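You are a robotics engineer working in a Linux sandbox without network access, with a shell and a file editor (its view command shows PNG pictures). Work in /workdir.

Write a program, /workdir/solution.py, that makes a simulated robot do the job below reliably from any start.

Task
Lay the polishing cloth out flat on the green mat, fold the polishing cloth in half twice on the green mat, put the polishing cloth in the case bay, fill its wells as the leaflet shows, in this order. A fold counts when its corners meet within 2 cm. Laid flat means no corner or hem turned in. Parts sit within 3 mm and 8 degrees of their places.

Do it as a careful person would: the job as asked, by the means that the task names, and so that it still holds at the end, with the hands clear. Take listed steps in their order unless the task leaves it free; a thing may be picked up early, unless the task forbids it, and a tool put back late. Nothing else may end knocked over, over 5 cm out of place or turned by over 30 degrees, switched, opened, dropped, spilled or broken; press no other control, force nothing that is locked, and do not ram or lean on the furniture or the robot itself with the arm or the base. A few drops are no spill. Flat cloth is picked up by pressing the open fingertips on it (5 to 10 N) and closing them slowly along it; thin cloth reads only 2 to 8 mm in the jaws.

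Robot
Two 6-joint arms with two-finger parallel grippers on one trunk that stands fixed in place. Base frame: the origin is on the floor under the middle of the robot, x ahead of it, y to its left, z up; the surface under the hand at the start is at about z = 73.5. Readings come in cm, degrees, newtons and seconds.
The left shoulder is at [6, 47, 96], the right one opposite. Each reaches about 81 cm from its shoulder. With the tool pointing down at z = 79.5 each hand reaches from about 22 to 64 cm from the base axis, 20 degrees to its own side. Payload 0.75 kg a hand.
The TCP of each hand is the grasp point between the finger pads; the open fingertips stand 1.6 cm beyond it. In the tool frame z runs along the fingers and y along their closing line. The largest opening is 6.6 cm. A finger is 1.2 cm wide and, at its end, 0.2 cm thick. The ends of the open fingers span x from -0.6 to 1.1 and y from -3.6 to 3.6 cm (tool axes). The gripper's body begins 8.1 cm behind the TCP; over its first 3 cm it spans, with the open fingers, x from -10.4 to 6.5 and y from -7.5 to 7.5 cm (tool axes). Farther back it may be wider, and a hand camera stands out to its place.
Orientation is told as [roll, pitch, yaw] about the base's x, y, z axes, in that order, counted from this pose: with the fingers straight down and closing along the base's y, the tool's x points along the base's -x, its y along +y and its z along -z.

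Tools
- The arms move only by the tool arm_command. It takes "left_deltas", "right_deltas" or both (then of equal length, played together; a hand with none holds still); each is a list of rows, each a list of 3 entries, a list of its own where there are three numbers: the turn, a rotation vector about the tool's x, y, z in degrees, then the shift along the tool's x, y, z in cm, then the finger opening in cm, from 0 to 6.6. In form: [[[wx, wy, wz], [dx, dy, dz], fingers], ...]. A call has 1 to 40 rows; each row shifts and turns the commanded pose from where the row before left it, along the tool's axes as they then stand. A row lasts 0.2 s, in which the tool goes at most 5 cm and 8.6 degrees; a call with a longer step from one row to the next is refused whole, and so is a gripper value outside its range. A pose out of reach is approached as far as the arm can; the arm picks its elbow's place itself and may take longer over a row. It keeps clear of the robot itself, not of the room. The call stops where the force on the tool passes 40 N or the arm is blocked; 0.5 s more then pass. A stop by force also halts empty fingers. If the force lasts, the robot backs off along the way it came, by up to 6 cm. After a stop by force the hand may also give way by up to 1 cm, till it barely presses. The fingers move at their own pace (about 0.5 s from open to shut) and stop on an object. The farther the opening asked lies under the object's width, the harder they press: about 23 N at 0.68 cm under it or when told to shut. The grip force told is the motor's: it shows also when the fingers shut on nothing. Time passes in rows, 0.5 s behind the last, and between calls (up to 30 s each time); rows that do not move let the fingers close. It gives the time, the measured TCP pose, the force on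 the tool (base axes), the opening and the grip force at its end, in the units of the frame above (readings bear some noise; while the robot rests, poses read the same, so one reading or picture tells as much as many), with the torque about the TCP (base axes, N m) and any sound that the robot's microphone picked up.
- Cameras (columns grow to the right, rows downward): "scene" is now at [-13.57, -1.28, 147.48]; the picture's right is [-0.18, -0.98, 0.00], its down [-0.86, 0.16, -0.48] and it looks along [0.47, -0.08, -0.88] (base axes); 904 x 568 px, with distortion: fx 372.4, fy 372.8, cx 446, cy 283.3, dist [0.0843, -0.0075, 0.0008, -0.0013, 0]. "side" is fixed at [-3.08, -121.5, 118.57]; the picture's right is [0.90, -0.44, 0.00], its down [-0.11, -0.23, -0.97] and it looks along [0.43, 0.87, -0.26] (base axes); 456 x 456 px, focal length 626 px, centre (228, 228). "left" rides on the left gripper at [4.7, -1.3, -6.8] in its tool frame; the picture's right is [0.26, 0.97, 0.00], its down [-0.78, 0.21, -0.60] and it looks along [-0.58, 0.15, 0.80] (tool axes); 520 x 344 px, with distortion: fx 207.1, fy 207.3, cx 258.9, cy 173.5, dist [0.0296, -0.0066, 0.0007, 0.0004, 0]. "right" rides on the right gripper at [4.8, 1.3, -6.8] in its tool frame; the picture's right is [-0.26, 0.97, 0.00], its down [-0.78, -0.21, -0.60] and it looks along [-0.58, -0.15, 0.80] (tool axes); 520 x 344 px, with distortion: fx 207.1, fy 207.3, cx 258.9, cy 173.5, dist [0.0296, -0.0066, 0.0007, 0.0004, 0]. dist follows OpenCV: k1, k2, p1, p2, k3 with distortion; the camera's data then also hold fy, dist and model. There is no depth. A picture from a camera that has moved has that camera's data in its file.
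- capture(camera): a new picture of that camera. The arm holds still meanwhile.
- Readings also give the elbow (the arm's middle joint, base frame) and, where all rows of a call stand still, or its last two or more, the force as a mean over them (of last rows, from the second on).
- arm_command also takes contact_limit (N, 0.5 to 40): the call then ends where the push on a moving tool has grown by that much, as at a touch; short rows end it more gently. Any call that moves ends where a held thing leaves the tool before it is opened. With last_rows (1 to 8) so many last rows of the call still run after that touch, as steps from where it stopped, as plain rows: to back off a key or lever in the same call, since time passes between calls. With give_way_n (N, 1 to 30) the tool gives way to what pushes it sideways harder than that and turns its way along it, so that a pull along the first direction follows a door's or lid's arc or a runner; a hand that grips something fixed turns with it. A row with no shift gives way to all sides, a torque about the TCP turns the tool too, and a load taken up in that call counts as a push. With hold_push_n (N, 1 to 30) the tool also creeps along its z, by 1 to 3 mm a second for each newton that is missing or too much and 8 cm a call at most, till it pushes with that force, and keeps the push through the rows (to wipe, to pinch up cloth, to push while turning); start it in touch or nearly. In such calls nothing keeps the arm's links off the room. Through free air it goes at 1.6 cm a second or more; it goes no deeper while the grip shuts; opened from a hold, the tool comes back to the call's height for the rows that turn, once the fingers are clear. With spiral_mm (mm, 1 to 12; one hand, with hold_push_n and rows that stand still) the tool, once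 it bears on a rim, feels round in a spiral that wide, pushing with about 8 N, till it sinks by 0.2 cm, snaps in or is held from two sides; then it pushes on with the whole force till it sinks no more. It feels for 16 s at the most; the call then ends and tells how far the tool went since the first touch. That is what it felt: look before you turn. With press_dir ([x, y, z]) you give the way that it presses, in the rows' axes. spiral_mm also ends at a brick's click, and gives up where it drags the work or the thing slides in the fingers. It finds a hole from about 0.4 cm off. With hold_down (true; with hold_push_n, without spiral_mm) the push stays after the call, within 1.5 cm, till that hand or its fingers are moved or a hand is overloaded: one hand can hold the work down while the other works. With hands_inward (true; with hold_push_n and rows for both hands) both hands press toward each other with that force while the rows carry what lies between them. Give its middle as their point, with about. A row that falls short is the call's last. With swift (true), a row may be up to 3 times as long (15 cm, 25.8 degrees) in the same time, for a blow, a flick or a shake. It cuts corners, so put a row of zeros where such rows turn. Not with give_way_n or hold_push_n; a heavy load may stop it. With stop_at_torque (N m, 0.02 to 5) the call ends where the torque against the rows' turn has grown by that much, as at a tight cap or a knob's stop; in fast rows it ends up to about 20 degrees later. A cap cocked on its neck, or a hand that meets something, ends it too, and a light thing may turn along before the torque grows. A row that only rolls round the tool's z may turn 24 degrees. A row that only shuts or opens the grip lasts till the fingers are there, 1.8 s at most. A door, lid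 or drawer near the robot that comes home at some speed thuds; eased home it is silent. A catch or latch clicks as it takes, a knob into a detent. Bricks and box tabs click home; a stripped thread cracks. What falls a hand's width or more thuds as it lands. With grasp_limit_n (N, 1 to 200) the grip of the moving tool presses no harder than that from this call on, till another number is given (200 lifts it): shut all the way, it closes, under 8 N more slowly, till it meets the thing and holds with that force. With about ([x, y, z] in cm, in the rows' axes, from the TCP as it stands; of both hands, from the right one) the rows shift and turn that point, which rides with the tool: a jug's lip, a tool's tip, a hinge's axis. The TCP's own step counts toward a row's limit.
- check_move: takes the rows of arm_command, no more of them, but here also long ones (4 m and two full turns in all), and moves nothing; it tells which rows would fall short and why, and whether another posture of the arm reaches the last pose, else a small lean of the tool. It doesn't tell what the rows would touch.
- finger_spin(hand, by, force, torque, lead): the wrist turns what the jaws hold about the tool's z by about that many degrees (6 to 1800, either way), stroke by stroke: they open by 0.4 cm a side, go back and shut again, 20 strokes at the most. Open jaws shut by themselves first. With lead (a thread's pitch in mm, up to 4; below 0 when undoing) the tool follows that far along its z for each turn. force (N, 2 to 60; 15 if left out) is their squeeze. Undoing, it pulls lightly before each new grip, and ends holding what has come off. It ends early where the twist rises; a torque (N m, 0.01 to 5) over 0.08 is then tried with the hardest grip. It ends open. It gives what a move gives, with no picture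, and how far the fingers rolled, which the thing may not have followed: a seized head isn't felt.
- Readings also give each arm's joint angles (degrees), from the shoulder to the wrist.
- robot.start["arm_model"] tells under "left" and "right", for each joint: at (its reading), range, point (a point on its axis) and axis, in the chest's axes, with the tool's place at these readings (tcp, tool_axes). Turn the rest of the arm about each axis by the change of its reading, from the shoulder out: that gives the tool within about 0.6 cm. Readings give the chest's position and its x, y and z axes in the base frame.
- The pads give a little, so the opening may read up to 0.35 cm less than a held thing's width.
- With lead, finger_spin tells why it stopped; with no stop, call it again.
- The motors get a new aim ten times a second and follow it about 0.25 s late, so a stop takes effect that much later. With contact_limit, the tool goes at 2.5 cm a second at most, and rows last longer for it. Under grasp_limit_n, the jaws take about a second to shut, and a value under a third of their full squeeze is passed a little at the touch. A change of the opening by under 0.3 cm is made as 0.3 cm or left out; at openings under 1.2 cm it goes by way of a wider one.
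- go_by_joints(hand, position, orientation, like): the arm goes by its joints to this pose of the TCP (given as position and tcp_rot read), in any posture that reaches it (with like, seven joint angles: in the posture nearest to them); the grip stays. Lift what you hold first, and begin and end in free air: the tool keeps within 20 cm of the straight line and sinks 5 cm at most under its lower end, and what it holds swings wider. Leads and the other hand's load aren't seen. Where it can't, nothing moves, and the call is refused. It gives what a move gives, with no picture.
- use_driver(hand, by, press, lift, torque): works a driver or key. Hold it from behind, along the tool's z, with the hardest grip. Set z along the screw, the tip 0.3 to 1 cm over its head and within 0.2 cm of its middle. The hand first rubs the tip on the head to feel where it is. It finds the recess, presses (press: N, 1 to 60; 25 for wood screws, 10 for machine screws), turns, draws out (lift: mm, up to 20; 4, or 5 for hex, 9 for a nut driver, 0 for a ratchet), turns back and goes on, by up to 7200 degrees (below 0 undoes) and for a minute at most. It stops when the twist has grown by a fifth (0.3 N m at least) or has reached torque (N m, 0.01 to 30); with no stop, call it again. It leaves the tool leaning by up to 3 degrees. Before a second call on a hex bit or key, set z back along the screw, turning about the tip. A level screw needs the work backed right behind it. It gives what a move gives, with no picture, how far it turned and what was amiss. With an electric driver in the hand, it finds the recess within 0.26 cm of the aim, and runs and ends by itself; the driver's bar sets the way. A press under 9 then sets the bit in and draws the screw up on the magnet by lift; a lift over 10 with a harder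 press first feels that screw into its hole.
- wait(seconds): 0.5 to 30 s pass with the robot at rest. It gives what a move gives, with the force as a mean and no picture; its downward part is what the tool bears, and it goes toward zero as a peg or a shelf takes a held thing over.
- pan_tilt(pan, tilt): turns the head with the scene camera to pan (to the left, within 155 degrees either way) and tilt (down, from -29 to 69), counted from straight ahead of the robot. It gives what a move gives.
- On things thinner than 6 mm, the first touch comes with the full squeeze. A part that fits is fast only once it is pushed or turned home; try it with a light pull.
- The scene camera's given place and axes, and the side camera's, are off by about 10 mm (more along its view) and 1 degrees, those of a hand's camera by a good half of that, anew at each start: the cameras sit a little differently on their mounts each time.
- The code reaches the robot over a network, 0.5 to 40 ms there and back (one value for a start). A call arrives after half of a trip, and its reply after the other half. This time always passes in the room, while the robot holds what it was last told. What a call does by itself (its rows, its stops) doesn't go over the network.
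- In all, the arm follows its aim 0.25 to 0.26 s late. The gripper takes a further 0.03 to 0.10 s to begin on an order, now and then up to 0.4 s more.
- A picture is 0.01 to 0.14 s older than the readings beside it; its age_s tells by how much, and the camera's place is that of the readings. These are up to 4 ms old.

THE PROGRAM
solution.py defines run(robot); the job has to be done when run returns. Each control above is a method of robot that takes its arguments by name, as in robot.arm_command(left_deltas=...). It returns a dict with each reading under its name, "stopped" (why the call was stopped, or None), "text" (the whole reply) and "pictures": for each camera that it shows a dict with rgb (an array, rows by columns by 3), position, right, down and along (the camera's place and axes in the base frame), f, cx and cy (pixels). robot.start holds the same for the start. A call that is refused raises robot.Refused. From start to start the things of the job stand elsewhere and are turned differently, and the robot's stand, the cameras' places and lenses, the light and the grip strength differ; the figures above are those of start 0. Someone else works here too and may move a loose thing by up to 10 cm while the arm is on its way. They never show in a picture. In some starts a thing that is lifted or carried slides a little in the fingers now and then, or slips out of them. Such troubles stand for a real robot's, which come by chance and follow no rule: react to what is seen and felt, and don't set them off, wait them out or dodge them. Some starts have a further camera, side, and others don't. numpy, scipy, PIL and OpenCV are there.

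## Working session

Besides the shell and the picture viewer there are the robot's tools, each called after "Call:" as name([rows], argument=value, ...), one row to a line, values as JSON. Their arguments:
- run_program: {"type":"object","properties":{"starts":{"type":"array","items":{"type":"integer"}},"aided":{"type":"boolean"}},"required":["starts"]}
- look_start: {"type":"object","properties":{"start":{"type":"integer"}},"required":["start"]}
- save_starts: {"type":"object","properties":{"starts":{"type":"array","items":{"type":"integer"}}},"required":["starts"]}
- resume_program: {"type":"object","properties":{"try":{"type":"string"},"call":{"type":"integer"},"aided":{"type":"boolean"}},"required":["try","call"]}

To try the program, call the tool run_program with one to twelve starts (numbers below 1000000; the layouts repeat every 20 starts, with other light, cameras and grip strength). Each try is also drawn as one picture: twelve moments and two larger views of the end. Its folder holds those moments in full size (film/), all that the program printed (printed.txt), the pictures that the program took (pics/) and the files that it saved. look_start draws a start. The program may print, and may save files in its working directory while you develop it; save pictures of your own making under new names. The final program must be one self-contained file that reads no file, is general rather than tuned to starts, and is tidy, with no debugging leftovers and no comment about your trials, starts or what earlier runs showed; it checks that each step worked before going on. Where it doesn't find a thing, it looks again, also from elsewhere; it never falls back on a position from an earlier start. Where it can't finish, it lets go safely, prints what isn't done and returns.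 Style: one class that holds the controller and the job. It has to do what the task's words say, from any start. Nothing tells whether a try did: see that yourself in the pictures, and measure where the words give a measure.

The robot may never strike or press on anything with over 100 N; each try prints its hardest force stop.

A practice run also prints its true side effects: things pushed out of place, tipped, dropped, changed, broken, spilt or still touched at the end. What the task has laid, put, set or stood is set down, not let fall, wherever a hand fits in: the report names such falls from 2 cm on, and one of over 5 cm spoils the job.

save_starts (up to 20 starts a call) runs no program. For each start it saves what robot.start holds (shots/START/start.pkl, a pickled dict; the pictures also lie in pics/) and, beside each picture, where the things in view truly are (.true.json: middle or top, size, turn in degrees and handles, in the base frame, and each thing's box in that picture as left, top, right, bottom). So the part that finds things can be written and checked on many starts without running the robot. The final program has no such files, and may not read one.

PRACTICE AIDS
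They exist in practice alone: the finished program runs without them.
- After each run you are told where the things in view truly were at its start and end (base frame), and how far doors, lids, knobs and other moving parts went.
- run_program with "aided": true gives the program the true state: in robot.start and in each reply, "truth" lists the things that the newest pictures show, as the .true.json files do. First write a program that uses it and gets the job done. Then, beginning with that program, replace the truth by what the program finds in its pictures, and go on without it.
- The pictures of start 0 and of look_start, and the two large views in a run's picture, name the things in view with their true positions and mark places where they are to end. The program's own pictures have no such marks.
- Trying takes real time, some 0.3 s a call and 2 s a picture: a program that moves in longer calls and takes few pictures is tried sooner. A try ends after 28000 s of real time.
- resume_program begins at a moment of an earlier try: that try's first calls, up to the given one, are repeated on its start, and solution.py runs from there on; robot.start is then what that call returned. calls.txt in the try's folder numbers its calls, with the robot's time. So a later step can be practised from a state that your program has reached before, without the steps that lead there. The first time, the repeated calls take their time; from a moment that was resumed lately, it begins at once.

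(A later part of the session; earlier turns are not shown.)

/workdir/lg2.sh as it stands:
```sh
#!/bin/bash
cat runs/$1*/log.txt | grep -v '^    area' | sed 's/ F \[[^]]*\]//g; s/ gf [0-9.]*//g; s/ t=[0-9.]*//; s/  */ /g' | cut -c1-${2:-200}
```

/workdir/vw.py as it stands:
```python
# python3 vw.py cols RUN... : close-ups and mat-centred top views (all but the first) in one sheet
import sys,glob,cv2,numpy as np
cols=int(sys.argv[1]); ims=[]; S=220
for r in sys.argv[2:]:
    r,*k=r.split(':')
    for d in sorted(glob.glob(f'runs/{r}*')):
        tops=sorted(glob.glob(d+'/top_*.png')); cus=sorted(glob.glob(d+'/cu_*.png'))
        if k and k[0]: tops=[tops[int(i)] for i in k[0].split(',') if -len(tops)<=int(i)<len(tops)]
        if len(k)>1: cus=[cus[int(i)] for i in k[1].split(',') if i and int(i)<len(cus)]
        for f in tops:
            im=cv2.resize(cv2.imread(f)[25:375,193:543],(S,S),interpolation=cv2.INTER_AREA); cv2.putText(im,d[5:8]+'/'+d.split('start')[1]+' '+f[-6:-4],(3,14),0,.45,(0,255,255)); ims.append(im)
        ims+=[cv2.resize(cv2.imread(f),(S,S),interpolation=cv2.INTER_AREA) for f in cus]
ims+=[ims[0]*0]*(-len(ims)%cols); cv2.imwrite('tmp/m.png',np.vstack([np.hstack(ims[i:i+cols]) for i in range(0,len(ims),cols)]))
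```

```bash
cd /workdir; cat > rs.sh <<'EOF'
#!/bin/bash
for d in runs/$1*; do echo "== ${d#runs/}"; grep -E '^R |Error|STOP' $d/log.txt | sed 's/^R //; s/  */ /g; s/\[ /[/g; s/ diag [^z]*z/ z/; s/top-lower //' | cut -c1-${2:-125} | awk '/^(draw|pull|lay |fold_|stow|alpha|done|strip\?|square\?)/{printf "%s; ",$0; next}{print}'; echo; done
EOF
chmod +x rs.sh; ./rs.sh 093
```

```text
== 093_start400
alpha 10 tilt 30; draw;  [31] STOP stopped in row 1 (left hand): the force on the tool passed its limit at 40 N (the readings are from after the stop
lay -1.0 True t=90; flat False a763 lnrf [28.7 29.4 26.5 28.3] z [0.1 0.1 0.3 1. ] top 2.4 over 0.3 #2
pull; flat False a869 lnrf [29.7 29.1 29.3 29.6] z [0.2 0.1 0.3 0.4] top 0.5 over -1.4 #3
pull; flat True a869 lnrf [29.1 29.2 29.6 29.8] z [0.2 0.1 0.3 0.4] top 0.5 over -1.4 #4
fold_once True; strip? True a444; fold1 left [0.1 0. 0.3] right [0.1 -0.8 0.6] hem [-3.4 0.3 0.3] sides [15.1 30.3] #5
fold_again True; square? True a215 [15.2 16. ]; square along [1.3 0.8 -3.5 1.4] out [0.3 -0. 1.3 -1.6] z [0.2 0.1 0.1 0.5] SPREAD 5.74 #6
stow True; bay True [5.2 6.6] z [0.3 0.1 0.1 0.7] top 2.5 SPREAD 4.54 t=279
done True; 
== 093_start402
alpha 10 tilt 30; draw; lay -1.0 True t=93; flat False a820 lnrf [29.5 29.5 28.6 28.5] z [0.5 0.1 0.2 1.7] top 2.1 over 0.9 #2
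pull; flat True a876 lnrf [29.6 29.1 29.5 29.6] z [0.4 0.1 0.2 0.2] top 0.5 over -0.4 #3
fold_once True; strip? True a449; fold1 left [0.2 0.2 0.5] right [0.1 -0.1 0.6] hem [-0.5 -1.3 0.4] sides [15.2 30.3] #4
fold_again True; square? True a230 [15.3 15.8]; square along [0.3 0.3 0.3 -0.9] out [0.3 -0.5 -0.5 0.8] z [0.5 0.3 0.1 1. ] SPREAD 2.01 #5
stow True; bay True [5.2 6.4] z [0.5 0.3 0.1 1. ] top 2.6 SPREAD 1.70 t=256
done True; 
== 093_start404
alpha 10 tilt 30; draw; lay -1.0 True t=96; flat False a816 lnrf [29.1 29.6 29. 27.4] z [0.2 0.1 0.2 1.6] top 2.3 over 0.7 #2
pull; flat False a874 lnrf [29.6 29.4 29.3 29.3] z [-0.1 -0.1 0.2 0.1] top 0.6 over 3.3 #3
pull; flat False a874 lnrf [29.6 29.4 29.3 29.3] z [-0.1 -0.1 0.2 0.1] top 0.6 over 3.3 #4
lay 1.0 True t=170; flat False a828 lnrf [25. 29.1 25.6 29.6] z [0.1 -4.9 -5.3 0.1] top 0.5 over 8.7 #5
 [142] STOP stopped in row 1 (left hand): the force on the tool passed its limit at 40 N (the readings are from after the sto
lay -1.0 True t=219; flat False a860 lnrf [29. 29.8 29.4 29. ] z [0.1 0.1 0.1 0.8] top 1.3 over 0.5 #6
pull; flat True a882 lnrf [29.7 29.8 29.6 28.8] z [0.1 0.1 0.1 0.5] top 1.5 over -0.5 #7
 [199] STOP stopped in row 7 (left hand): the held thing left the tool; the commanded pose is now the measured one
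fold_once True; strip? False a429; fold1 left [-24.1 1.1 0. ] right [0.3 1.2 0.3] hem [-3.2 -6.1 0.2] sides [21.3 29.7] #8
draw; lay -1.0 True t=379; lay 1.0 True t=423; flat False a806 lnrf [25.4 28.5 23. 29.2] z [0.1 -4.6 -5. 0.7] top 0.7 over 7.7 #12
lay -1.0 True t=470; flat False a828 lnrf [29.3 29.6 28.9 28.1] z [0.7 0.3 0.1 1.6] top 2.0 over 0.5 #13
pull; flat True a876 lnrf [29.4 29.7 28.9 29.7] z [0.4 0.5 0.1 1.1] top 1.1 over -0.1 #14
fold_once True; strip? True a452; fold1 left [0.2 0.2 0.9] right [0.3 -0.2 0.5] hem [-3.8 3. 1.3] sides [15.8 30.2] #15
fold_again True; square? True a234 [15.4 16.2]; square along [0.4 -0.3 0.2 -0.2] out [0.1 -0.1 -0.6 0.5] z [1. 0.1 0.1 1.7] SPREAD 1.98 #16
stow True; bay True [5.7 6.7] z [0.8 0.1 0.1 1.5] top 2.1 SPREAD 1.49 t=633
done True; 
== 093_start406
alpha 10 tilt 30; draw; lay -1.0 True t=89; flat False a798 lnrf [28.3 29.5 28.2 28.1] z [0.1 0.1 0.2 0.7] top 2.1 over 0.0 #2
pull; flat True a874 lnrf [29.5 29.1 29.4 29.8] z [0.3 0.1 0.2 0.1] top 0.6 over -1.1 #3
fold_once True; strip? True a445; fold1 left [0.2 0.3 0.2] right [0.3 -0.6 0.3] hem [0.1 0. 0.2] sides [15. 30.4] #4
 [152] STOP stopped in row 5 (right hand): the held thing left the tool; the commanded pose is now the measured one
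fold_again False; strip? True a440; fold1 left [-0.2 -0.7 0.3] right [0.2 -0.1 0.2] hem [-0. -0.1 0.2] sides [15.2 30.2] #5
fold_again True; square? True a226 [15.9 15.9]; square along [0.6 -0.1 -0.1 -0.4] out [0.4 -0.5 -0.3 0.4] z [0.4 0.2 0.1 0.5] SPREAD 1.10 #6
stow True; bay True [4.1 6.7] z [0.2 0.1 0.1 0.6] top 2.0 SPREAD 2.79 t=289
done True; 
== 093_start408
alpha 10 tilt 30; draw; lay -1.0 True t=91; flat False a816 lnrf [29.5 29.5 29. 27.5] z [0.5 0.1 0.3 1.4] top 2.3 over 0.5 #2
pull;  [83] STOP stopped in row 3 (right hand): the force on the tool passed its limit at 40 N (the readings are from after the sto
flat False a818 lnrf [29.6 29.5 29.2 26.1] z [0.4 0.1 0.3 0.9] top 2.4 over 0.5 #3
pull; flat True a873 lnrf [29.5 29.4 29.1 28.6] z [0.4 0.1 0.3 0.1] top 1.5 over -0.2 #4
fold_once True; strip? True a446; fold1 left [0.1 0.3 0.4] right [0.4 -0.2 0.8] hem [0.3 3.4 0.4] sides [15.3 30.3] #5
fold_again True; square? True a232 [15.5 16.4]; square along [0.4 -0.5 0.2 -0.1] out [0.8 -0.8 -1.4 1.5] z [0.1 0.2 0.1 0.4] SPREAD 2.93 #6
stow True; bay True [6.8 4.9] z [0.2 0.3 0.1 0.6] top 2.7 SPREAD 1.79 t=270
done True; 
== 093_start414
alpha 10 tilt 30; draw;  [53] STOP stopped in row 1 (left hand): the force on the tool passed its limit at 40 N (the readings are from after the stop
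lay -1.0 True t=93; flat False a800 lnrf [28.1 29.4 28.1 27.7] z [0.1 0.1 0.8 1.3] top 2.4 over 0.4 #2
lay 1.0 True t=149; flat False a790 lnrf [28.1 29.3 26.7 29.5] z [0.1 -2.9 -5.2 -0.1] top 0.5 over 5.3 #3
draw;  [177] STOP stopped in row 1 (left hand): the force on the tool passed its limit at 40 N (the readings are from after the sto
lay -1.0 True t=245; lay 1.0 True t=294; flat False a798 lnrf [26.6 28.9 26.2 28.4] z [0.1 -2.8 -4.3 1. ] top 1.0 over 5.4 #6
lay -1.0 True t=354; flat False a857 lnrf [29.4 29.8 28.8 28.2] z [0.6 -0.1 0.4 1. ] top 1.4 over 1.3 #7
pull; flat True a857 lnrf [29.4 29.8 28.8 28.2] z [0.6 -0.1 0.4 1. ] top 1.4 over 1.3 #8
fold_once True; strip? True a417; fold1 left [-3.4 -1.2 0.2] right [0.2 1.4 1. ] hem [-3.8 -2.7 0.6] sides [14.6 30.2] #9
fold_again True; square? False a275 [18.4 22.5]; square along [2.4 3.9 7.3 -13.6] out [-0.1 -2.7 0.3 2.5] z [2.3 1.1 0.4 -0.1] SPREAD 21.00 #10
strip? False a275; fold1 left [-4. -2.7 1.9] right [17.8 4.3 1.2] hem [-8.5 6.2 0.9] sides [18.4 22.5] #10
draw;  [371] STOP stopped in row 1 (left hand): the force on the tool passed its limit at 40 N (the readings are from after the sto
lay 1.0 False t=510; draw; lay -1.0 False t=617; draw; lay -1.0 False t=731; draw; lay -1.0 False t=847; lay -1.0 False t=934;  if s.robot.clock>s.LIMIT: raise RuntimeError('time')
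RuntimeError: time

== 093_start421
alpha 17 tilt 30; draw; lay -1.0 True t=100; flat False a824 lnrf [28.6 29.4 27.8 29. ] z [0.1 -0.8 -0.1 1. ] top 2.1 over 6.6 #2
pull; flat False a856 lnrf [29.5 29. 28.2 29.5] z [0.1 -0.8 -0.1 0.5] top 1.6 over 6.5 #3
pull; flat False a857 lnrf [29.5 29. 28.2 29.5] z [0.1 -0.8 -0.1 0.5] top 1.6 over 6.5 #4
lay 1.0 True t=193; flat False a784 lnrf [23.2 29. 22.9 29.7] z [0.1 -6.3 -7. 0.4] top 0.6 over 8.1 #5
lay -1.0 False t=201; flat False a784 lnrf [23.2 29. 22.9 29.7] z [0.1 -6.3 -7. 0.4] top 0.6 over 8.1 #6
lay -1.0 False t=210; flat False a784 lnrf [23.2 29. 22.9 29.7] z [0.1 -6.3 -7. 0.4] top 0.6 over 8.1 #7
lay -1.0 False t=220; flat False a784 lnrf [23.2 29. 22.9 29.7] z [0.1 -6.3 -7. 0.4] top 0.6 over 8.0 #8
lay -1.0 False t=230; flat False a784 lnrf [23.2 29. 22.9 29.7] z [0.1 -6.3 -7. 0.4] top 0.6 over 8.1 #9
lay -1.0 False t=239; flat False a784 lnrf [23.2 29. 22.9 29.7] z [0.1 -6.3 -7. 0.4] top 0.6 over 8.1 #10
lay -1.0 False t=249; flat False a784 lnrf [23.2 29. 22.9 29.7] z [0.1 -6.3 -7. 0.4] top 0.6 over 8.1 #11
lay -1.0 False t=258; flat False a784 lnrf [23.2 29. 22.9 29.7] z [0.1 -6.3 -7. 0.4] top 0.6 over 8.1 #12
lay -1.0 False t=268; flat False a784 lnrf [23.2 29. 22.9 29.7] z [0.1 -6.3 -7. 0.4] top 0.6 over 8.1 #13
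lay -1.0 False t=278; flat False a784 lnrf [23.2 29. 22.9 29.7] z [0.1 -6.3 -7. 0.4] top 0.6 over 8.1 #14
lay -1.0 False t=287; flat False a784 lnrf [23.2 29. 22.9 29.7] z [0.1 -6.3 -7. 0.4] top 0.6 over 8.1 #15
lay -1.0 False t=297; flat False a784 lnrf [23.2 29. 22.9 29.7] z [0.1 -6.3 -7. 0.4] top 0.6 over 8.1 #16
lay -1.0 False t=306; flat False a784 lnrf [23.2 29. 22.9 29.7] z [0.1 -6.3 -7. 0.4] top 0.6 over 8.1 #17
lay -1.0 False t=316; flat False a784 lnrf [23.2 29. 22.9 29.7] z [0.1 -6.3 -7. 0.4] top 0.6 over 8.1 #18
lay -1.0 False t=325; flat False a784 lnrf [23.2 29. 22.9 29.7] z [0.1 -6.3 -7. 0.4] top 0.6 over 8.1 #19
lay -1.0 False t=335; flat False a784 lnrf [23.2 29. 22.9 29.7] z [0.1 -6.3 -7. 0.4] top 0.6 over 8.1 #20
lay -1.0 False t=344; flat False a784 lnrf [23.2 29. 22.9 29.7] z [0.1 -6.3 -7. 0.4] top 0.6 over 8.1 #21
lay -1.0 False t=354; flat False a784 lnrf [23.2 29. 22.9 29.7] z [0.1 -6.3 -7. 0.4] top 0.6 over 8.1 #22
lay -1.0 False t=364; flat False a784 lnrf [23.2 29. 22.9 29.7] z [0.1 -6.3 -7. 0.4] top 0.6 over 8.1 #23
lay -1.0 False t=373; done False; 
== 093_start423
alpha 17 tilt 30; draw; lay -1.0 False t=55; lay -1.0 False t=64; lay -1.0 False t=74; lay -1.0 False t=83; lay -1.0 False t=93; lay -1.0 False t=102; lay -1.0 False t=111; lay -1.0 False t=121; lay -1.0 False t=130; lay -1.0 False t=140; lay -1.0 False t=149; lay -1.0 False t=158; lay -1.0 False t=167; lay -1.0 False t=177; lay -1.0 False t=186; lay -1.0 False t=196; lay -1.0 False t=205; lay -1.0 False t=214; lay -1.0 False t=224; lay -1.0 False t=233; lay -1.0 False t=243; lay -1.0 False t=252; lay -1.0 False t=262; done False; 
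== 093_start425
alpha 17 tilt 30; draw;  [52] STOP stopped in row 1 (left hand): the force on the tool passed its limit at 40 N (the readings are from after the stop
 [82] STOP stopped in row 1 (left hand): the held thing left the tool; the commanded pose is now the measured one
lay -1.0 False t=103; draw; lay -1.0 False t=170; draw; lay -1.0 False t=191; draw; lay -1.0 True t=284; lay 1.0 True t=340; flat False a818 lnrf [24.4 28.9 24.8 29.7] z [0.1 -5.6 -5.3 0.4] top 0.5 over 8.2 #9
draw; lay -1.0 True t=435; lay 1.0 True t=492; draw;  [357] STOP stopped in row 1 (right hand): the force on the tool passed its limit at 40 N (the readings are from after the st
lay 1.0 True t=585; lay -1.0 False t=594; lay -1.0 False t=604; lay -1.0 False t=613; lay -1.0 False t=623; lay -1.0 False t=633; lay -1.0 False t=642; lay -1.0 False t=652; lay -1.0 False t=662; lay -1.0 False t=671; lay -1.0 False t=681; done False; 
== 093_start427
alpha 17 tilt 30; draw; lay -1.0 True t=90; flat False a789 lnrf [28.1 29.4 28.1 28.4] z [0.9 0.1 0.2 1.5] top 2.3 over 0.1 #2
pull; flat False a868 lnrf [29.6 29.2 29.4 29.7] z [0.2 0.1 0.2 0.2] top 0.4 over 0.2 #3
pull; flat True a877 lnrf [29.8 29. 29.4 29.9] z [0.2 0.1 0.2 0.1] top 0.4 over 0.3 #4
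fold_once True; strip? True a447; fold1 left [0.2 0.2 0.4] right [0.2 -0.7 0.1] hem [-2.7 3.1 0.2] sides [15.3 30.2] #5
fold_again False;  [174] STOP stopped in row 2 (left hand): the force on the tool passed its limit at 59 N (the readings are from after the sto
strip? True a447; fold1 left [0.2 0.2 0.4] right [0.2 -0.7 0.1] hem [-2.7 3.1 0.2] sides [15.4 30.2] #6
 [184] STOP stopped in row 15 (left hand): the arm was blocked (arm near the other arm); the commanded pose is now the measur
 [198] STOP stopped in row 1 (left hand): the arm was blocked (arm near the other arm); the commanded pose is now the measure
 [212] STOP stopped in row 2 (left hand): the arm was blocked (arm near the other arm); the commanded pose is now the measure
fold_again False; strip? True a447; fold1 left [0.2 0.2 0.4] right [0.2 -0.7 0.1] hem [-2.7 3.1 0.2] sides [15.4 30.2] #7
 [234] STOP stopped in row 1 (left hand): the arm was blocked (arm near the other arm); the commanded pose is now the measure
 [236] STOP stopped in row 1 (left hand): the arm was blocked (arm near the other arm); the commanded pose is now the measure
fold_again False;  [247] STOP stopped in row 2 (left hand): the force on the tool passed its limit at 40 N (the readings are from after the sto
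strip? True a447; fold1 left [0.2 0.2 0.4] right [0.2 -0.7 0.1] hem [-2.7 3.1 0.2] sides [15.4 30.1] #8
fold_again False;  [287] STOP stopped in row 3 (left hand): the force on the tool passed its limit at 210 N (the readings are from after the st
strip? True a447; fold1 left [0.2 0.2 0.4] right [0.2 -0.7 0.1] hem [-2.7 3.1 0.2] sides [15.3 30.1] #9
 [297] STOP stopped in row 15 (left hand): the arm was blocked (hand on the other arm); the commanded pose is now the measure
fold_again False;  [329] STOP stopped in row 3 (left hand): the arm was blocked (hand on the other arm); the commanded pose is now the measured
 [333] STOP stopped in row 3 (left hand): the force on the tool passed its limit at 40 N (the readings are from after the sto
strip? False a88; fold1 left [-0.1 0.1 0.4] right [0.1 -0.7 0.2] hem [-2.9 3.1 0.2] sides [10. 15.4] #10
 [350] STOP stopped in row 1 (left hand): the force on the tool passed its limit at 40 N (the readings are from after the sto
lay -1.0 True t=411; lay 1.0 False t=434;  [383] STOP stopped in row 3 (right hand): the force on the tool passed its limit at 40 N (the readings are from after the st
lay -1.0 True t=508; lay 1.0 True t=557; done False; 
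== 093_start430
alpha 17 tilt 30; draw; lay -1.0 True t=92; flat False a811 lnrf [28.7 29.6 28.6 27.8] z [0.7 0.1 0.3 1.3] top 1.9 over -0.6 #2
pull; flat False a870 lnrf [29.4 29.1 29.2 29.4] z [0.7 0.1 0.3 1. ] top 1.0 over -1.1 #3
pull; flat False a871 lnrf [29.5 29. 29.3 29.4] z [0.7 0.1 0.3 0.7] top 0.8 over -0.3 #4
lay 1.0 True t=191; flat False a854 lnrf [27.8 28.8 28.7 29.5] z [0.3 -1.6 -0.9 0.1] top 1.0 over 5.4 #5
lay -1.0 True t=237; flat False a843 lnrf [29.6 29.6 29.1 28. ] z [0.5 -0.1 0.1 1.6] top 1.8 over 0.8 #6
pull; flat True a882 lnrf [29.6 29.4 29.5 29.8] z [0.1 0.2 0.1 0.6] top 0.7 over -1.0 #7
fold_once True; strip? True a448; fold1 left [0.1 0.4 0.1] right [0.3 0.3 0.4] hem [-0.6 -2. 0.9] sides [15.3 30.4] #8
 [263] STOP stopped in row 5 (right hand): the held thing left the tool; the commanded pose is now the measured one
fold_again False; strip? True a442; fold1 left [0. -0.7 0.3] right [0.2 0.3 0.2] hem [-0.6 -2.1 1. ] sides [15.5 29.7] #9
fold_again True; square? True a234 [15.5 16. ]; square along [0. 0.1 0.1 -0.2] out [0.4 -0.3 -0.6 0.5] z [1. 0.2 0.1 0.9] SPREAD 1.39 #10
stow True; bay True [4.2 6.5] z [1.1 0.3 0.1 1.2] top 2.2 SPREAD 1.27 t=439
done True; 
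== 093_start438
alpha 17 tilt 30; draw; lay -1.0 True t=96; flat False a834 lnrf [29.3 29.6 28.6 28.6] z [0.8 0.1 0.2 1.4] top 2.0 over 0.4 #2
pull;  [84] STOP stopped in row 3 (right hand): the force on the tool passed its limit at 40 N (the readings are from after the sto
flat False a831 lnrf [29.8 29.5 28.3 28.3] z [0.4 0.1 0.2 0.4] top 1.7 over 0.3 #3
pull; flat False a872 lnrf [29.6 29.6 28.9 29. ] z [0. 0. 0.2 1. ] top 1.0 over 2.3 #4
lay 1.0 True t=197; flat False a812 lnrf [24.8 29.6 25. 29.5] z [0.1 -6.1 -6.3 0.6] top 0.6 over 8.4 #5
 [160] STOP stopped in row 1 (right hand): the force on the tool passed its limit at 40 N (the readings are from after the st
lay -1.0 True t=240; flat False a866 lnrf [27.8 29.9 29.4 27.4] z [0.1 0.1 0.1 0.7] top 1.2 over 0.4 #6
pull; flat False a883 lnrf [27.8 29.6 29.4 28.2] z [0.1 0.1 0.1 0.7] top 0.7 over -0.6 #7
pull; flat True a885 lnrf [27.8 29.7 29.6 28.3] z [0.1 0. 0.1 0.6] top 0.6 over 0.5 #8
fold_once True; strip? True a450; fold1 left [-0.2 -0.3 0.1] right [0. 0.3 0.7] hem [-4.2 3.2 0.3] sides [15.6 30.2] #9
 [298] STOP stopped in row 4 (right hand): the held thing left the tool; the commanded pose is now the measured one
fold_again False; strip? True a445; fold1 left [-0.3 -0.3 0.2] right [0. 0.3 0.6] hem [-4. 3. 0.3] sides [15.3 30.1] #10
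fold_again False; strip? True a415; fold1 left [-0.5 -0.9 0.2] right [-0.1 0.5 0.7] hem [-5.5 2.7 0.3] sides [15.9 29. ] #11
fold_again True; square? True a229 [15.4 16.5]; square along [-0. 0.7 -0. -0.7] out [0.2 -0.2 -0.4 0.5] z [0.3 0.3 0.1 0.4] SPREAD 1.57 #12
stow True; bay True [6. 6.4] z [0.3 0.3 0.1 0.5] top 1.8 SPREAD 1.41 t=549
done True; 
```

```bash
cd /workdir; python3 vw.py 6 093_start400:2,3,5,6,7 093_start404:2,3,5,7,8 093_start421:2,3,5 093_start423:1 093_start430:3,4 093_start438:2,3,4,8 093_start414:2,7,9 093_start427:5; grep -h "flat?" runs/093_start{400,404,421,430,427,438,414}/log.txt | awk '!s[$4$5$6$7]++' | sed 's/ t=.*//' | head -40
```

```text
[17] flat? area 231 hems [20.3 16.3 18.8 16.6] doubts [11.4  1.4  0.3 11.4] over 22.9/12.0
[38] flat? area 342 hems [34.2 17.3 34.3 15.7] doubts [11.4  1.2  6.4 11.4] over 5.5/1.5
[67] flat? area 763 hems [27.9 29.2 29.7 27.4] doubts [ 2.1  0.   0.2 11.4] over 0.3/0.0
[89] flat? area 869 hems [29.9 30.3 29.3 29.3] doubts [1.2 0.1 0.2 0.3] over -1.4/0.0
[114] flat? area 869 hems [30.1 29.6 29.4 29.7] doubts [0.9 0.1 0.3 0.1] over -1.4/0.0
[17] flat? area 218 hems [22.2 13.4 22.3 15.2] doubts [11.4  4.9  1.1 11.4] over 16.1/12.0
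[36] flat? area 325 hems [34.6 15.  34.9 17.7] doubts [11.4  0.1  5.1 11.4] over 11.4/2.0
[68] flat? area 816 hems [27.3 29.6 29.6 30.3] doubts [0.5 0.1 0.2 4.7] over 0.7/0.0
[93] flat? area 874 hems [29.6 29.3 29.4 30.2] doubts [0.4 0.3 0.2 1.3] over 3.3/0.0
[128] flat? area 828 hems [29.9 28.1 27.1 27.5] doubts [0.2 2.1 2.2 0.7] over 8.7/0.0
[162] flat? area 860 hems [28.8 29.  29.7 29.5] doubts [0.4 0.2 0.3 0.2] over 0.5/0.0
[185] flat? area 882 hems [29.6 29.4 29.7 30.1] doubts [0.  0.5 0.1 0.5] over -0.5/0.0
[215] flat? area 429 hems [25.9 21.4 29.7 19.5] doubts [ 0.6 11.4 11.4  1.4] over -0.4/0.0
[240] flat? area 283 hems [29.1 12.1 26.9 12. ] doubts [ 0.3  3.4  1.6 11.4] over 3.9/0.0
[280] flat? area 596 hems [27.7 27.3 28.4 26.1] doubts [ 5.   0.4  0.1 11.4] over 1.0/0.0
[311] flat? area 806 hems [29.4 26.9 29.8 25.1] doubts [0.1 1.6 2.  0.4] over 7.7/0.0
[343] flat? area 828 hems [28.  30.  29.5 29.6] doubts [0.6 0.2 0.3 1.8] over 0.5/0.0
[370] flat? area 876 hems [29.4 29.8 29.6 29.5] doubts [0.6 0.2 0.2 0. ] over -0.1/0.0
[19] flat? area 278 hems [23.  15.9 23.  17.4] doubts [11.4  2.   0.4 11.4] over 17.7/12.0
[39] flat? area 359 hems [32.7 19.2 31.6 19.3] doubts [11.4  0.4  4.9 11.4] over 1.5/8.0
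[71] flat? area 824 hems [27.9 29.7 30.1 28.1] doubts [0.9 1.  0.1 2.5] over 6.6/6.5
[97] flat? area 856 hems [29.5 30.6 29.7 28.6] doubts [0.6 0.8 0.1 1.5] over 6.5/6.5
[99] flat? area 857 hems [29.5 30.6 29.7 28.6] doubts [0.4 0.9 0.  1.5] over 6.5/6.5
[138] flat? area 784 hems [29.9 26.9 29.5 25.9] doubts [ 0.4 11.4  0.5  0.2] over 8.1/5.5
[143] flat? area 784 hems [29.9 27.  29.4 26.1] doubts [ 0.5 11.4  0.6  0.1] over 8.1/5.5
[17] flat? area 191 hems [20.6 12.1 19.3 14.2] doubts [11.4  3.2  0.8 11.4] over 12.6/12.0
[36] flat? area 341 hems [35.1 13.2 35.5 15.9] doubts [11.4  0.1  3.4 11.4] over 4.6/0.0
[69] flat? area 811 hems [28.1 29.4 29.6 29.7] doubts [ 1.2  0.1  0.3 11.4] over -0.6/0.0
[89] flat? area 870 hems [29.8 30.1 29.2 30.3] doubts [0.4 0.1 0.3 2.4] over -1.1/0.0
[114] flat? area 871 hems [29.8 30.1 29.1 30.4] doubts [0.3 0.3 0.4 1.9] over -0.3/0.0
[149] flat? area 854 hems [29.6 28.3 28.  29.2] doubts [0.3 0.  0.8 0.2] over 5.4/0.0
[184] flat? area 843 hems [27.6 30.4 29.5 28.4] doubts [0.7 0.3 0.6 1.6] over 0.8/0.0
[205] flat? area 882 hems [29.8 29.9 29.5 29.2] doubts [0.7 0.3 0.6 0.1] over -1.0/0.0
[17] flat? area 205 hems [19.5 14.8 18.2 15.3] doubts [11.4  1.   0.8 11.4] over 17.4/8.5
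[36] flat? area 263 hems [32.1 15.3 32.2 13. ] doubts [11.4  0.7  3.5 11.4] over 12.5/0.0
[67] flat? area 789 hems [27.1 28.9 29.6 28.2] doubts [4.7 0.4 0.4 1.7] over 0.1/0.0
[94] flat? area 868 hems [29.8 30.1 29.1 29.9] doubts [0.5 0.3 0.4 1.2] over 0.2/0.0
[117] flat? area 877 hems [30.  30.  28.9 29.8] doubts [0.9 0.4 0.4 0.8] over 0.3/0.0
[336] flat? area 450 hems [30.  15.2 29.8 14.9] doubts [0.1 0.1 0.6 0.1] over -0.5/0.0
[361] flat? area 266 hems [23.3 14.4 23.8 14.1] doubts [11.4  0.9  0.4 11.4] over 0.5/0.0
```

View /workdir/tmp/m.png

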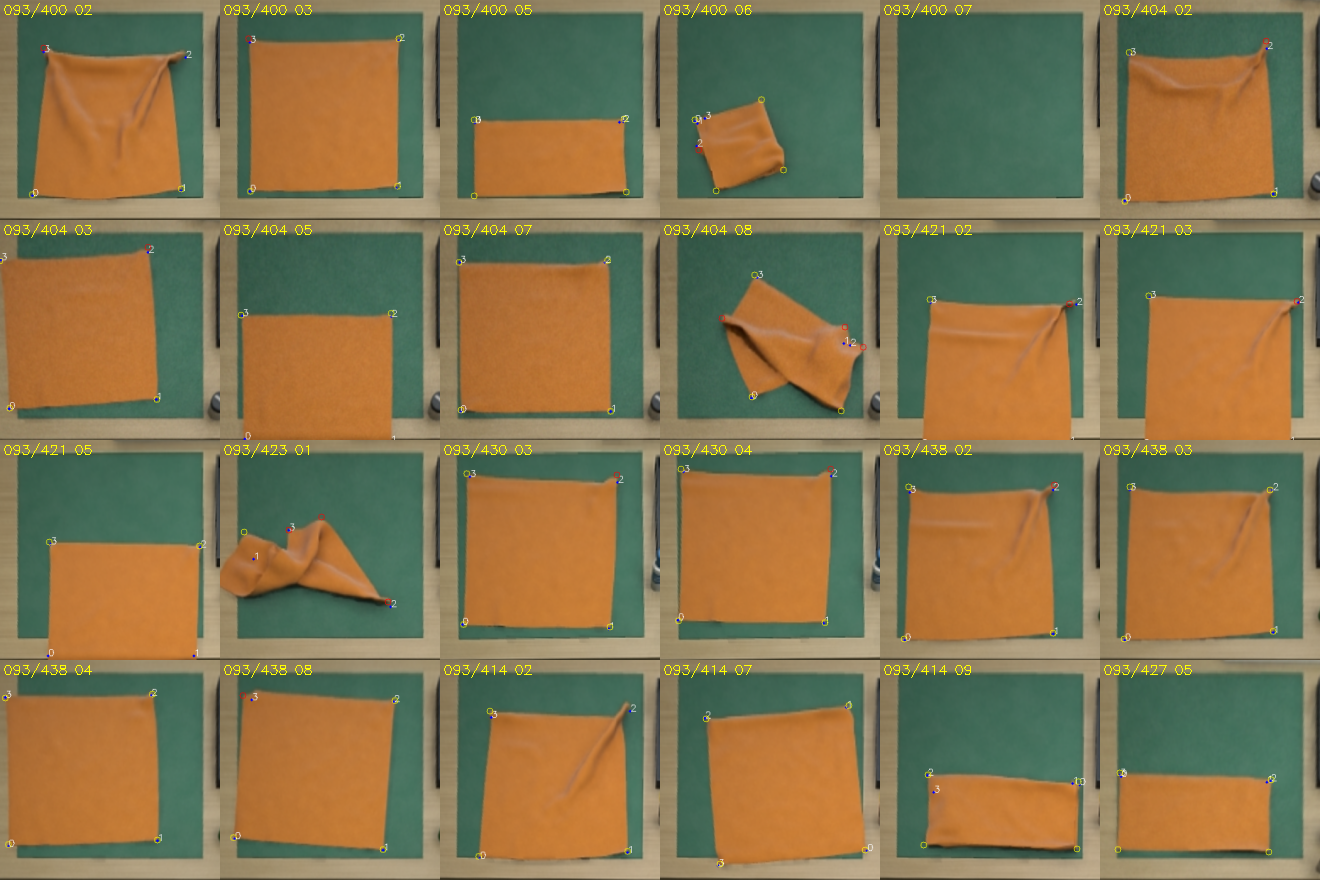

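```bash
cd /workdir; ls runs/093_start400 | tr '\n' ' '; echo; grep -l "hold_push_n" runs/*/calls.txt 2>/dev/null | tr '\n' ' '; echo; sed -n '/fold_once True/,$p' runs/093_start427/log.txt | grep -v '^    area' | sed 's/ gf [0-9.]*//g; s/ t=[0-9.]*//; s/  */ /g' | cut -c1-230 | head -40; grep "flat?" runs/093_start438/log.txt | tail -3 | cut -c1-100
```

```text
calls.txt film film.png log.txt pics printed.txt snap_00.pkl snap_01.pkl snap_02.pkl snap_03.pkl snap_04.pkl snap_05.pkl snap_06.pkl snap_07.pkl solution.py state_00.pkl state_01.pkl state_02.pkl state_03.pkl state_04.pkl state_05.pkl state_06.pkl state_07.pkl top_00.png top_01.png top_02.png top_03.png top_04.png top_05.png top_06.png top_07.png 

R fold_once True
[143] SNAP 5 see [[-2.3, 17.7, 0.1], [-3.4, -11.3, 0.1], [-3.2, -12.0, 0.2], [-2.1, 17.9, 0.5]] top 74.7 open 0.51
R strip? True a447
R fold1 top-lower left [0.2 0.2 0.4] right [ 0.2 -0.7 0.1] hem [-2.7 3.1 0.2] sides [15.3 30.2] #5
 [144] TEXT left hand out of reach, approached as far as the arm can: row 15 (row 15: the arm would meet the other arm; short by 0.2 cm and 4.0 degrees)
[146] edge 30.18
[146] scene [-2.26 2.86 0.1 ] [-17.09 3.32 0.1 ] seen [None, array([-17. , 3.45, 0.1 ])]
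 [147] TEXT left hand out of reach, approached as far as the arm can: row 1 (row 1: the arm would meet the other arm; short by 2.7 cm and 4.0 degrees)
 [148] TEXT left hand out of reach, approached as far as the arm can: row 1 (row 1: the arm would meet the other arm; short by 0.5 cm and 1.0 degrees)
 [149] TEXT left hand out of reach, approached as far as the arm can: row 1 (row 1: the arm would meet the other arm; short by 1.4 cm and 2.0 degrees)
 [150] TEXT left hand out of reach, approached as far as the arm can: row 1 (row 1: the arm would meet the other arm; short by 1.4 cm and 2.0 degrees)
 [151] TEXT left hand out of reach, approached as far as the arm can: row 1 (row 1: the arm would meet the other arm; short by 1.5 cm and 2.0 degrees)
 [152] TEXT left hand out of reach, approached as far as the arm can: row 1 (row 1: the arm would meet the other arm; short by 2.0 cm and 0.0 degrees)
 [153] TEXT left hand out of reach, approached as far as the arm can: row 1 (row 1: the arm would meet the other arm; short by 2.0 cm and 0.0 degrees)
 [154] TEXT left hand out of reach, approached as far as the arm can: row 1 (row 1: the arm would meet the other arm; short by 2.1 cm and 0.0 degrees)
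 [155] TEXT left hand out of reach, approached as far as the arm can: row 1 (row 1: the arm would meet the other arm; short by 1.9 cm and 0.0 degrees)
 [156] TEXT left hand out of reach, approached as far as the arm can: row 1 (row 1: the arm would meet the other arm; short by 0.5 cm and 0.0 degrees)
[156] slid 1.6,1 | l at [-6.8 3.5 13.1] lag [0.3 0. 1. ] yaw -1 lean 27 F [-4.4, 7.7, 1.2] op 4.6
[156] R slid [ 0. -0.01 0. ]
 [157] TEXT left hand out of reach, approached as far as the arm can: row 1 (row 1: the arm would meet the other arm; short by 0.3 cm and 0.0 degrees)
 [158] TEXT left hand out of reach, approached as far as the arm can: row 1 (row 1: the arm would meet the other arm; short by 2.2 cm and 3.0 degrees)
[160] hem [-2.36 2.86 0.1 ] fold [-17.02 3.45 0.1 ] width 14.67
 [161] TEXT left hand out of reach, approached as far as the arm can: row 1 (row 1: the arm would meet the other arm; short by 0.9 cm and 1.0 degrees)
 [162] TEXT left hand out of reach, approached as far as the arm can: row 1 (row 1: the arm would meet the other arm; short by 0.8 cm and 1.0 degrees)
 [163] TEXT left hand out of reach, approached as far as the arm can: row 1 (row 1: the arm would meet the other arm; short by 0.9 cm and 1.0 degrees)
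 [164] TEXT left hand out of reach, approached as far as the arm can: row 1 (row 1: the arm would meet the other arm; short by 0.7 cm and 1.0 degrees)
 [167] TEXT the left wrist leant on something, up to 7 N
[168] miss [array([-0.23, 0.02]), array([-0.17, -0.02])]
[169] miss [array([0.05, 0.23]), array([ 0.16, -0.28])]
 [170] TEXT the left wrist leant on something, up to 9 N
[170] down off [array([-0.19, -0.27, 7.41]), array([-0.28, 0.43, 3.61])] | l at [-2.6 2.6 7.7] lag [-0. 0.4 0.3] yaw -1 lean 26 F [3.5, 1.2, -3.4] op 4.6 | r at [-16.5 3.9 3.9] lag [ 0.2 -0.5 -0.2] yaw -1 lean 17 F [-3.3, 1.6, 6.3
 [171] TEXT the left wrist leant on something, up to 11 N
 [172] TEXT left hand out of reach, approached as far as the arm can: row 1 (row 1: the arm would meet the other arm; short by 0.5 cm and 1.0 degrees)
[173] pinch | l at [-2.7 2.6 7.5] lag [0. 0.4 0.5] yaw -1 lean 26 F [-2.1, 8.0, 0.5] op 0.0 | r at [-16.5 3.8 3.6] lag [ 0.2 -0.5 0. ] yaw -1 lean 17 F [-4.0, -3.5, 4.9] op 0.0
R fold_again False
 [174] STOP stopped in row 2 (left hand): the force on the tool passed its limit at 59 N (the readings are from after the stop) (hand on the other arm); the commanded pose 
 [175] TEXT hardest press of base, trunk or arm so far: 40 N
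 [176] TEXT hardest press of base, trunk or arm so far: 40 N
 [177] TEXT hardest press of base, trunk or arm so far: 40 N
 [178] TEXT hardest press of base, trunk or arm so far: 40 N
[180] flat? area 866 hems [28.7 28.1 30.2 28.8] doubts [1.9 0.6 0.4 0.3] over 0.4/0.0 t=243.9
[208] flat? area 883 hems [30.2 28.5 29.6 29.8] doubts [1.3 0.3 0.1 0.3] over -0.6/0.0 t=275.9
[238] flat? area 885 hems [30.3 28.3 29.9 29.8] doubts [1.4 0.2 0.  0.1] over 0.5/0.0 t=306.2
```

```bash
cd /workdir; for r in 400 402 404 406 408 430 438; do echo == $r; sed -n '/R strip? True/,$p' runs/093_start$r/log.txt | grep -E "R slid|width|pinch|left the tool|square at|\] laid|apart|R square a" | sed 's/ gf [0-9.]*//g; s/ t=[0-9.]*//; s/ F \[[^]]*\]//g; s/ lag \[[^]]*\]//g; s/  */ /g; s/; the comm.*//' | grep -v "^\[[0-9]*\] pinch | r" | grep -v "^\[[0-9]*\] laid | r" | sed 's/\(apart [0-9.-]*\).*/\1/' | cut -c1-170; done
```

```text
== 400
[158] R slid [-1.76 -0.19 -0. ]
[162] hem [-3.39 0.28 0.1 ] fold [-18.06 0. 0.1 ] width 14.67
[173] pinch | l at [-3.9 0.9 1.3] yaw 1 lean 1 op 0.24 | r at [-17. -0.6 1.4] yaw 1 lean 26 op 0.19
[173] apart 3.3
[173] square at [-6. -0. 0.] 15 cost 5
[177] laid | l at [0.2 2.1 1.1] yaw 15 lean 5 op 0.24 | r at [-12.6 -1.8 0.8] yaw 16 lean 26 op 0.19
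R square along [ 1.3 0.8 -3.5 1.4] out [ 0.3 -0. 1.3 -1.6] z [0.2 0.1 0.1 0.5] SPREAD 5.74 #6
== 402
[141] R slid [-1.58 -0.11 0. ]
[145] hem [-0.16 -1.31 0.1 ] fold [-14.87 -1.91 0.1 ] width 14.72
[158] pinch | l at [-0.6 -1.4 1.7] yaw 2 lean 1 op 0.17 | r at [-14.1 -2.5 0.9] yaw 3 lean 26 op 0.24
[158] apart 3.4
[158] square at [-3.07 -3.95 0. ] 15 cost 3
[162] laid | l at [ 3.4 -2.2 1.2] yaw 15 lean 1 op 0.17 | r at [-10.2 -4.8 0.9] yaw 16 lean 27 op 0.24
R square along [ 0.3 0.3 0.3 -0.9] out [ 0.3 -0.5 -0.5 0.8] z [0.5 0.3 0.1 1. ] SPREAD 2.01 #5
== 404
[416] R slid [-1.77 -0.06 0. ]
[420] hem [-3.27 2.73 0.1 ] fold [-17.9 2.91 0.1 ] width 14.63
[432] pinch | l at [-3.6 3.1 1.1] yaw -0 lean 7 op 0.25 | r at [-17.2 2.5 2.2] yaw -0 lean 34 op 0.17
[432] apart 3.6
[432] square at [-9. -0.02 0. ] 0 cost 7
[436] laid | l at [-1.8 0.2 1.1] yaw 0 lean 14 op 0.25 | r at [-15.7 -0. 1. ] yaw -0 lean 34 op 0.17
R square along [ 0.4 -0.3 0.2 -0.2] out [ 0.1 -0.1 -0.6 0.5] z [1. 0.1 0.1 1.7] SPREAD 1.98 #16
== 406
[138] R slid [-1.89 -0.2 0.01]
[142] hem [0.18 0.07 0.1 ] fold [-14.29 -0.25 0.1 ] width 14.47
 [152] STOP stopped in row 5 (right hand): the held thing left the tool
[155] pinch | l at [-0.3 0.4 1.6] yaw 1 lean 1 op 0.0 | r at [-13.8 -0.3 1.8] yaw 2 lean 26 op 0.0
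[176] R slid [-1.76 -0.13 -0.02]
[180] hem [ 0.15 -0.05 0.1 ] fold [-14.28 -0.21 0.1 ] width 14.43
[194] pinch | l at [-0.1 0.3 1.5] yaw 1 lean 1 op 0.26 | r at [-13.6 -0.6 1.5] yaw 1 lean 26 op 0.22
[194] apart 3.2
[194] square at [-3. -0.04 0. ] 15 cost 3
[198] laid | l at [3.3 1.8 1.6] yaw 14 lean 0 op 0.26 | r at [-10.1 -0.7 1.5] yaw 15 lean 27 op 0.22
R square along [ 0.6 -0.1 -0.1 -0.4] out [ 0.4 -0.5 -0.3 0.4] z [0.4 0.2 0.1 0.5] SPREAD 1.10 #6
== 408
[152] R slid [-1.63 -0.16 -0.01]
[156] hem [0.48 3.46 0.1 ] fold [-14.42 2.63 0.1 ] width 14.92
[170] pinch | l at [0.1 3.7 2.6] yaw 3 lean 1 op 0.22 | r at [-13.7 2.1 1.9] yaw 4 lean 26 op 0.22
[170] apart 3.5
[170] square at [-9. 2.01 0. ] 0 cost 3
[174] laid | l at [-2.1 1.9 3. ] yaw 0 lean 1 op 0.22 | r at [-16.1 2.1 1.6] yaw 2 lean 28 op 0.22
R square along [ 0.4 -0.5 0.2 -0.1] out [ 0.8 -0.8 -1.4 1.5] z [0.1 0.2 0.1 0.4] SPREAD 2.93 #6
== 430
[249] R slid [-1.91 -0.25 -0.04]
[253] hem [-0.31 -1.86 0.1 ] fold [-15.06 -2.21 0.1 ] width 14.75
 [263] STOP stopped in row 5 (right hand): the held thing left the tool
[267] pinch | l at [-0.6 -1.5 2.6] yaw 1 lean 1 op 0.0 | r at [-14.4 -2.3 1.8] yaw 2 lean 26 op 0.0
[288] R slid [-1.61 -0.03 0.02]
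[292] hem [-0.3 -2.08 0.1 ] fold [-15.17 -2.15 0.1 ] width 14.87
[303] pinch | l at [-0.8 -1.8 2.5] yaw 0 lean 2 op 0.27 | r at [-14.6 -2.5 1.6] yaw 1 lean 26 op 0.27
[303] apart 3.5
[303] square at [-1.48 -2.02 0. ] 30 cost 4
[307] laid | l at [4.6 1.6 2.5] yaw 29 lean 0 op 0.27 | r at [-8.6 -4.1 1.7] yaw 31 lean 27 op 0.29
R square along [ 0. 0.1 0.1 -0.2] out [ 0.4 -0.3 -0.6 0.5] z [1. 0.2 0.1 0.9] SPREAD 1.39 #10
== 438
[284] R slid [-1.25 0.18 -0. ]
[288] hem [-3.75 3.54 0.1 ] fold [-18.46 3.01 0.1 ] width 14.71
 [298] STOP stopped in row 4 (right hand): the held thing left the tool
[301] pinch | l at [-3.2 2.6 7.3] yaw 0 lean 1 op 0.0 | r at [-18. 3.1 1.9] yaw 2 lean 26 op 0.0
[319] R slid [-1.79 -0.28 -0.22]
[323] hem [-2.97 3.2 0.1 ] fold [-18.58 2.85 0.1 ] width 15.62
[337] pinch | l at [-2.7 3. 4.4] yaw 1 lean 6 op 0.0 | r at [-18.2 2.9 1.9] yaw 1 lean 26 op 0.3
[366] R slid [-1.17 0.37 0.06]
[370] hem [-4.23 2.88 0.1 ] fold [-18.72 3.4 0.1 ] width 14.50
[385] pinch | l at [-4. 2.4 4.3] yaw -3 lean 1 op 0.15 | r at [-18. 3.7 2.1] yaw -2 lean 26 op 0.3
[385] apart 3.2
[385] square at [-9. 0.03 0. ] 0 cost 7
[389] laid | l at [-1.5 -0.6 3.5] yaw -0 lean 12 op 0.15 | r at [-15.7 0.4 0.9] yaw 0 lean 26 op 0.33
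R square along [-0. 0.7 -0. -0.7] out [ 0.2 -0.2 -0.4 0.5] z [0.3 0.3 0.1 0.4] SPREAD 1.57 #12
```

```bash
cd /workdir; for r in 408 438; do echo == $r; sed -n '/R strip? True/,$p' runs/093_start$r/log.txt | grep -vE "SNAP|^    area|^R |scene|edge|apart|  *(dust|lens|swab|grease|green|red|case) " | sed 's/ gf [0-9.]*//g; s/ t=[0-9.]*//; s/  */ /g; s/; the comm.*//; s/array//g' | cut -c1-250 | head -${n:-11}; n=22; done
```

```text
== 408
[152] slid 1.6,13 1.6,10 1.3,9 0.9,9 0.7,9 | l at [-2. 3.2 0.5] lag [-2.7 -0.4 -3.2] yaw 5 lean 5 F [5.1, 1.5, 9.2] op 4.62
[152] R slid [-1.63 -0.16 -0.01]
[156] hem [0.48 3.46 0.1 ] fold [-14.42 2.63 0.1 ] width 14.92
[165] miss [([-0.23, 0.14]), ([-0.03, -0.13])]
[166] miss [([ 0.07, -0.23]), ([-0.03, -0.16])]
[167] down off [([ 0.17, -0.02, 0.26]), ([0.04, 0.18, 0.16])] | l at [0.5 3.4 0.4] lag [-0.3 0.6 -3. ] yaw 3 lean 0 F [-15.5, 16.6, 13.9] op 4.51 | r at [-13.6 2.9 0.5] lag [-0.6 0.1 -1.7] yaw 3 lean 27 F [-6.3, -13.7, 16.4] op 3.81
[170] pinch | l at [0.1 3.7 2.6] lag [ 0.2 -0.2 0.1] yaw 3 lean 1 F [0.7, -1.2, -6.0] op 0.22 | r at [-13.7 2.1 1.9] lag [0. 0.5 1. ] yaw 4 lean 26 F [4.2, 12.9, -4.8] op 0.22
[170] square at [-9. 2.01 0. ] 0 cost 3
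[174] laid | l at [-2.1 1.9 3. ] lag [ 0.1 0.2 -1.7] yaw 0 lean 1 F [-13.3, 15.9, 2.0] op 0.22 | r at [-16.1 2.1 1.6] lag [ 0.1 -0.1 -0.3] yaw 2 lean 28 F [2.3, 11.1, 0.4] op 0.22
[180] dusting brush 0.57 [-15.62 -24.79 -0.2 ]
[194] miss [([-0.23, -0.17])]
== 438
 [284] TEXT left hand out of reach, approached as far as the arm can: row 1 (row 1: the arm would meet the other arm; short by 0.4 cm and 0.0 degrees)
[284] slid 1.6,12 1.6,8 0.9,8 0.7,8 0.6,8 0.5,8 | l at [-5.9 3.5 0.3] lag [-2.7 -0.7 -3.9] yaw 4 lean 4 F [9.1, -2.1, 8.0] op 4.59
[284] R slid [-1.25 0.18 -0. ]
[288] hem [-3.75 3.54 0.1 ] fold [-18.46 3.01 0.1 ] width 14.71
[297] miss [([-0.14, -0.08]), ([-0.1 , -0.21])]
 [298] STOP stopped in row 4 (right hand): the held thing left the tool
[298] miss [([-0.11, -0.08]), ([0.04, 0.01])]
[298] down off [([0.11, 0.08, 0.15]), ([-0.04, -0.01, 0.15])] | l at [-3.7 3.6 0.3] lag [-0.3 0.6 -3.5] yaw 3 lean 3 F [2.9, -3.4, 2.4] op 4.62 | r at [-17.7 3. 0.5] lag [0. 0. 0.] yaw 2 lean 27 F [-0.1, -0.8, 1.2] op 3.74
[301] pinch | l at [-3.2 2.6 7.3] lag [-0.7 0.9 -4.6] yaw 0 lean 1 F [-15.2, 15.6, 4.2] op 0.0 | r at [-18. 3.1 1.9] lag [ 0.3 -0.1 1. ] yaw 2 lean 26 F [4.9, 14.6, -6.4] op 0.0
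[319] slid 1.6,3 1.2,3 0.9,4 0.7,3 | l at [-6.9 2.9 0.3] lag [-1.9 -0.1 -4.5] yaw 3 lean 4 F [6.9, -2.9, 4.4] op 4.59
[319] R slid [-1.79 -0.28 -0.22]
 [321] TEXT left hand out of reach, approached as far as the arm can: row 2 (row 2: joint 2 at its end (1 is at the shoulder); short by 0.4 cm and 0.0 degrees)
[323] hem [-2.97 3.2 0.1 ] fold [-18.58 2.85 0.1 ] width 15.62
[333] miss [([-0.03, 0.26]), ([-0.07, 0.2 ])]
[334] miss [([0.11, 0.13]), ([0.12, 0.15])]
[334] down off [([-0.11, -0.13, 0.04]), ([-0.12, -0.15, -0.04])] | l at [-3.2 3.1 0.2] lag [-0.3 0.7 -2.8] yaw 1 lean 7 F [-5.5, 6.7, 10.1] op 4.62 | r at [-17.9 2.7 0.3] lag [-0.2 -0.1 -1.5] yaw 1 lean 26 F [-9.6, -22.9, 17.6] op 3.7
[337] pinch | l at [-2.7 3. 4.4] lag [-0.4 0.2 -1.7] yaw 1 lean 6 F [-7.3, 8.2, 0.7] op 0.0 | r at [-18.2 2.9 1.9] lag [ 0.4 -0.1 1. ] yaw 1 lean 26 F [5.5, 13.8, -5.8] op 0.3
 [339] TEXT right hand out of reach, approached as far as the arm can: row 4 (row 4: the arm would meet the other arm; short by 1.5 cm and 0.0 degrees)
 [340] TEXT right hand out of reach, approached as far as the arm can: row 1 (row 1: the arm would meet the other arm; short by 0.6 cm and 6.0 degrees)
 [366] TEXT left hand out of reach, approached as far as the arm can: row 1 (row 1: the arm would meet the other arm; short by 0.5 cm and 0.0 degrees)
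[366] slid 1.6,13 1.6,8 1.0,8 0.8,7 0.6,7 | l at [-6.6 3.1 0.4] lag [-2.6 -0.4 -3.1] yaw -0 lean 4 F [13.8, -9.2, 7.7] op 4.59
[366] R slid [-1.17 0.37 0.06]
```

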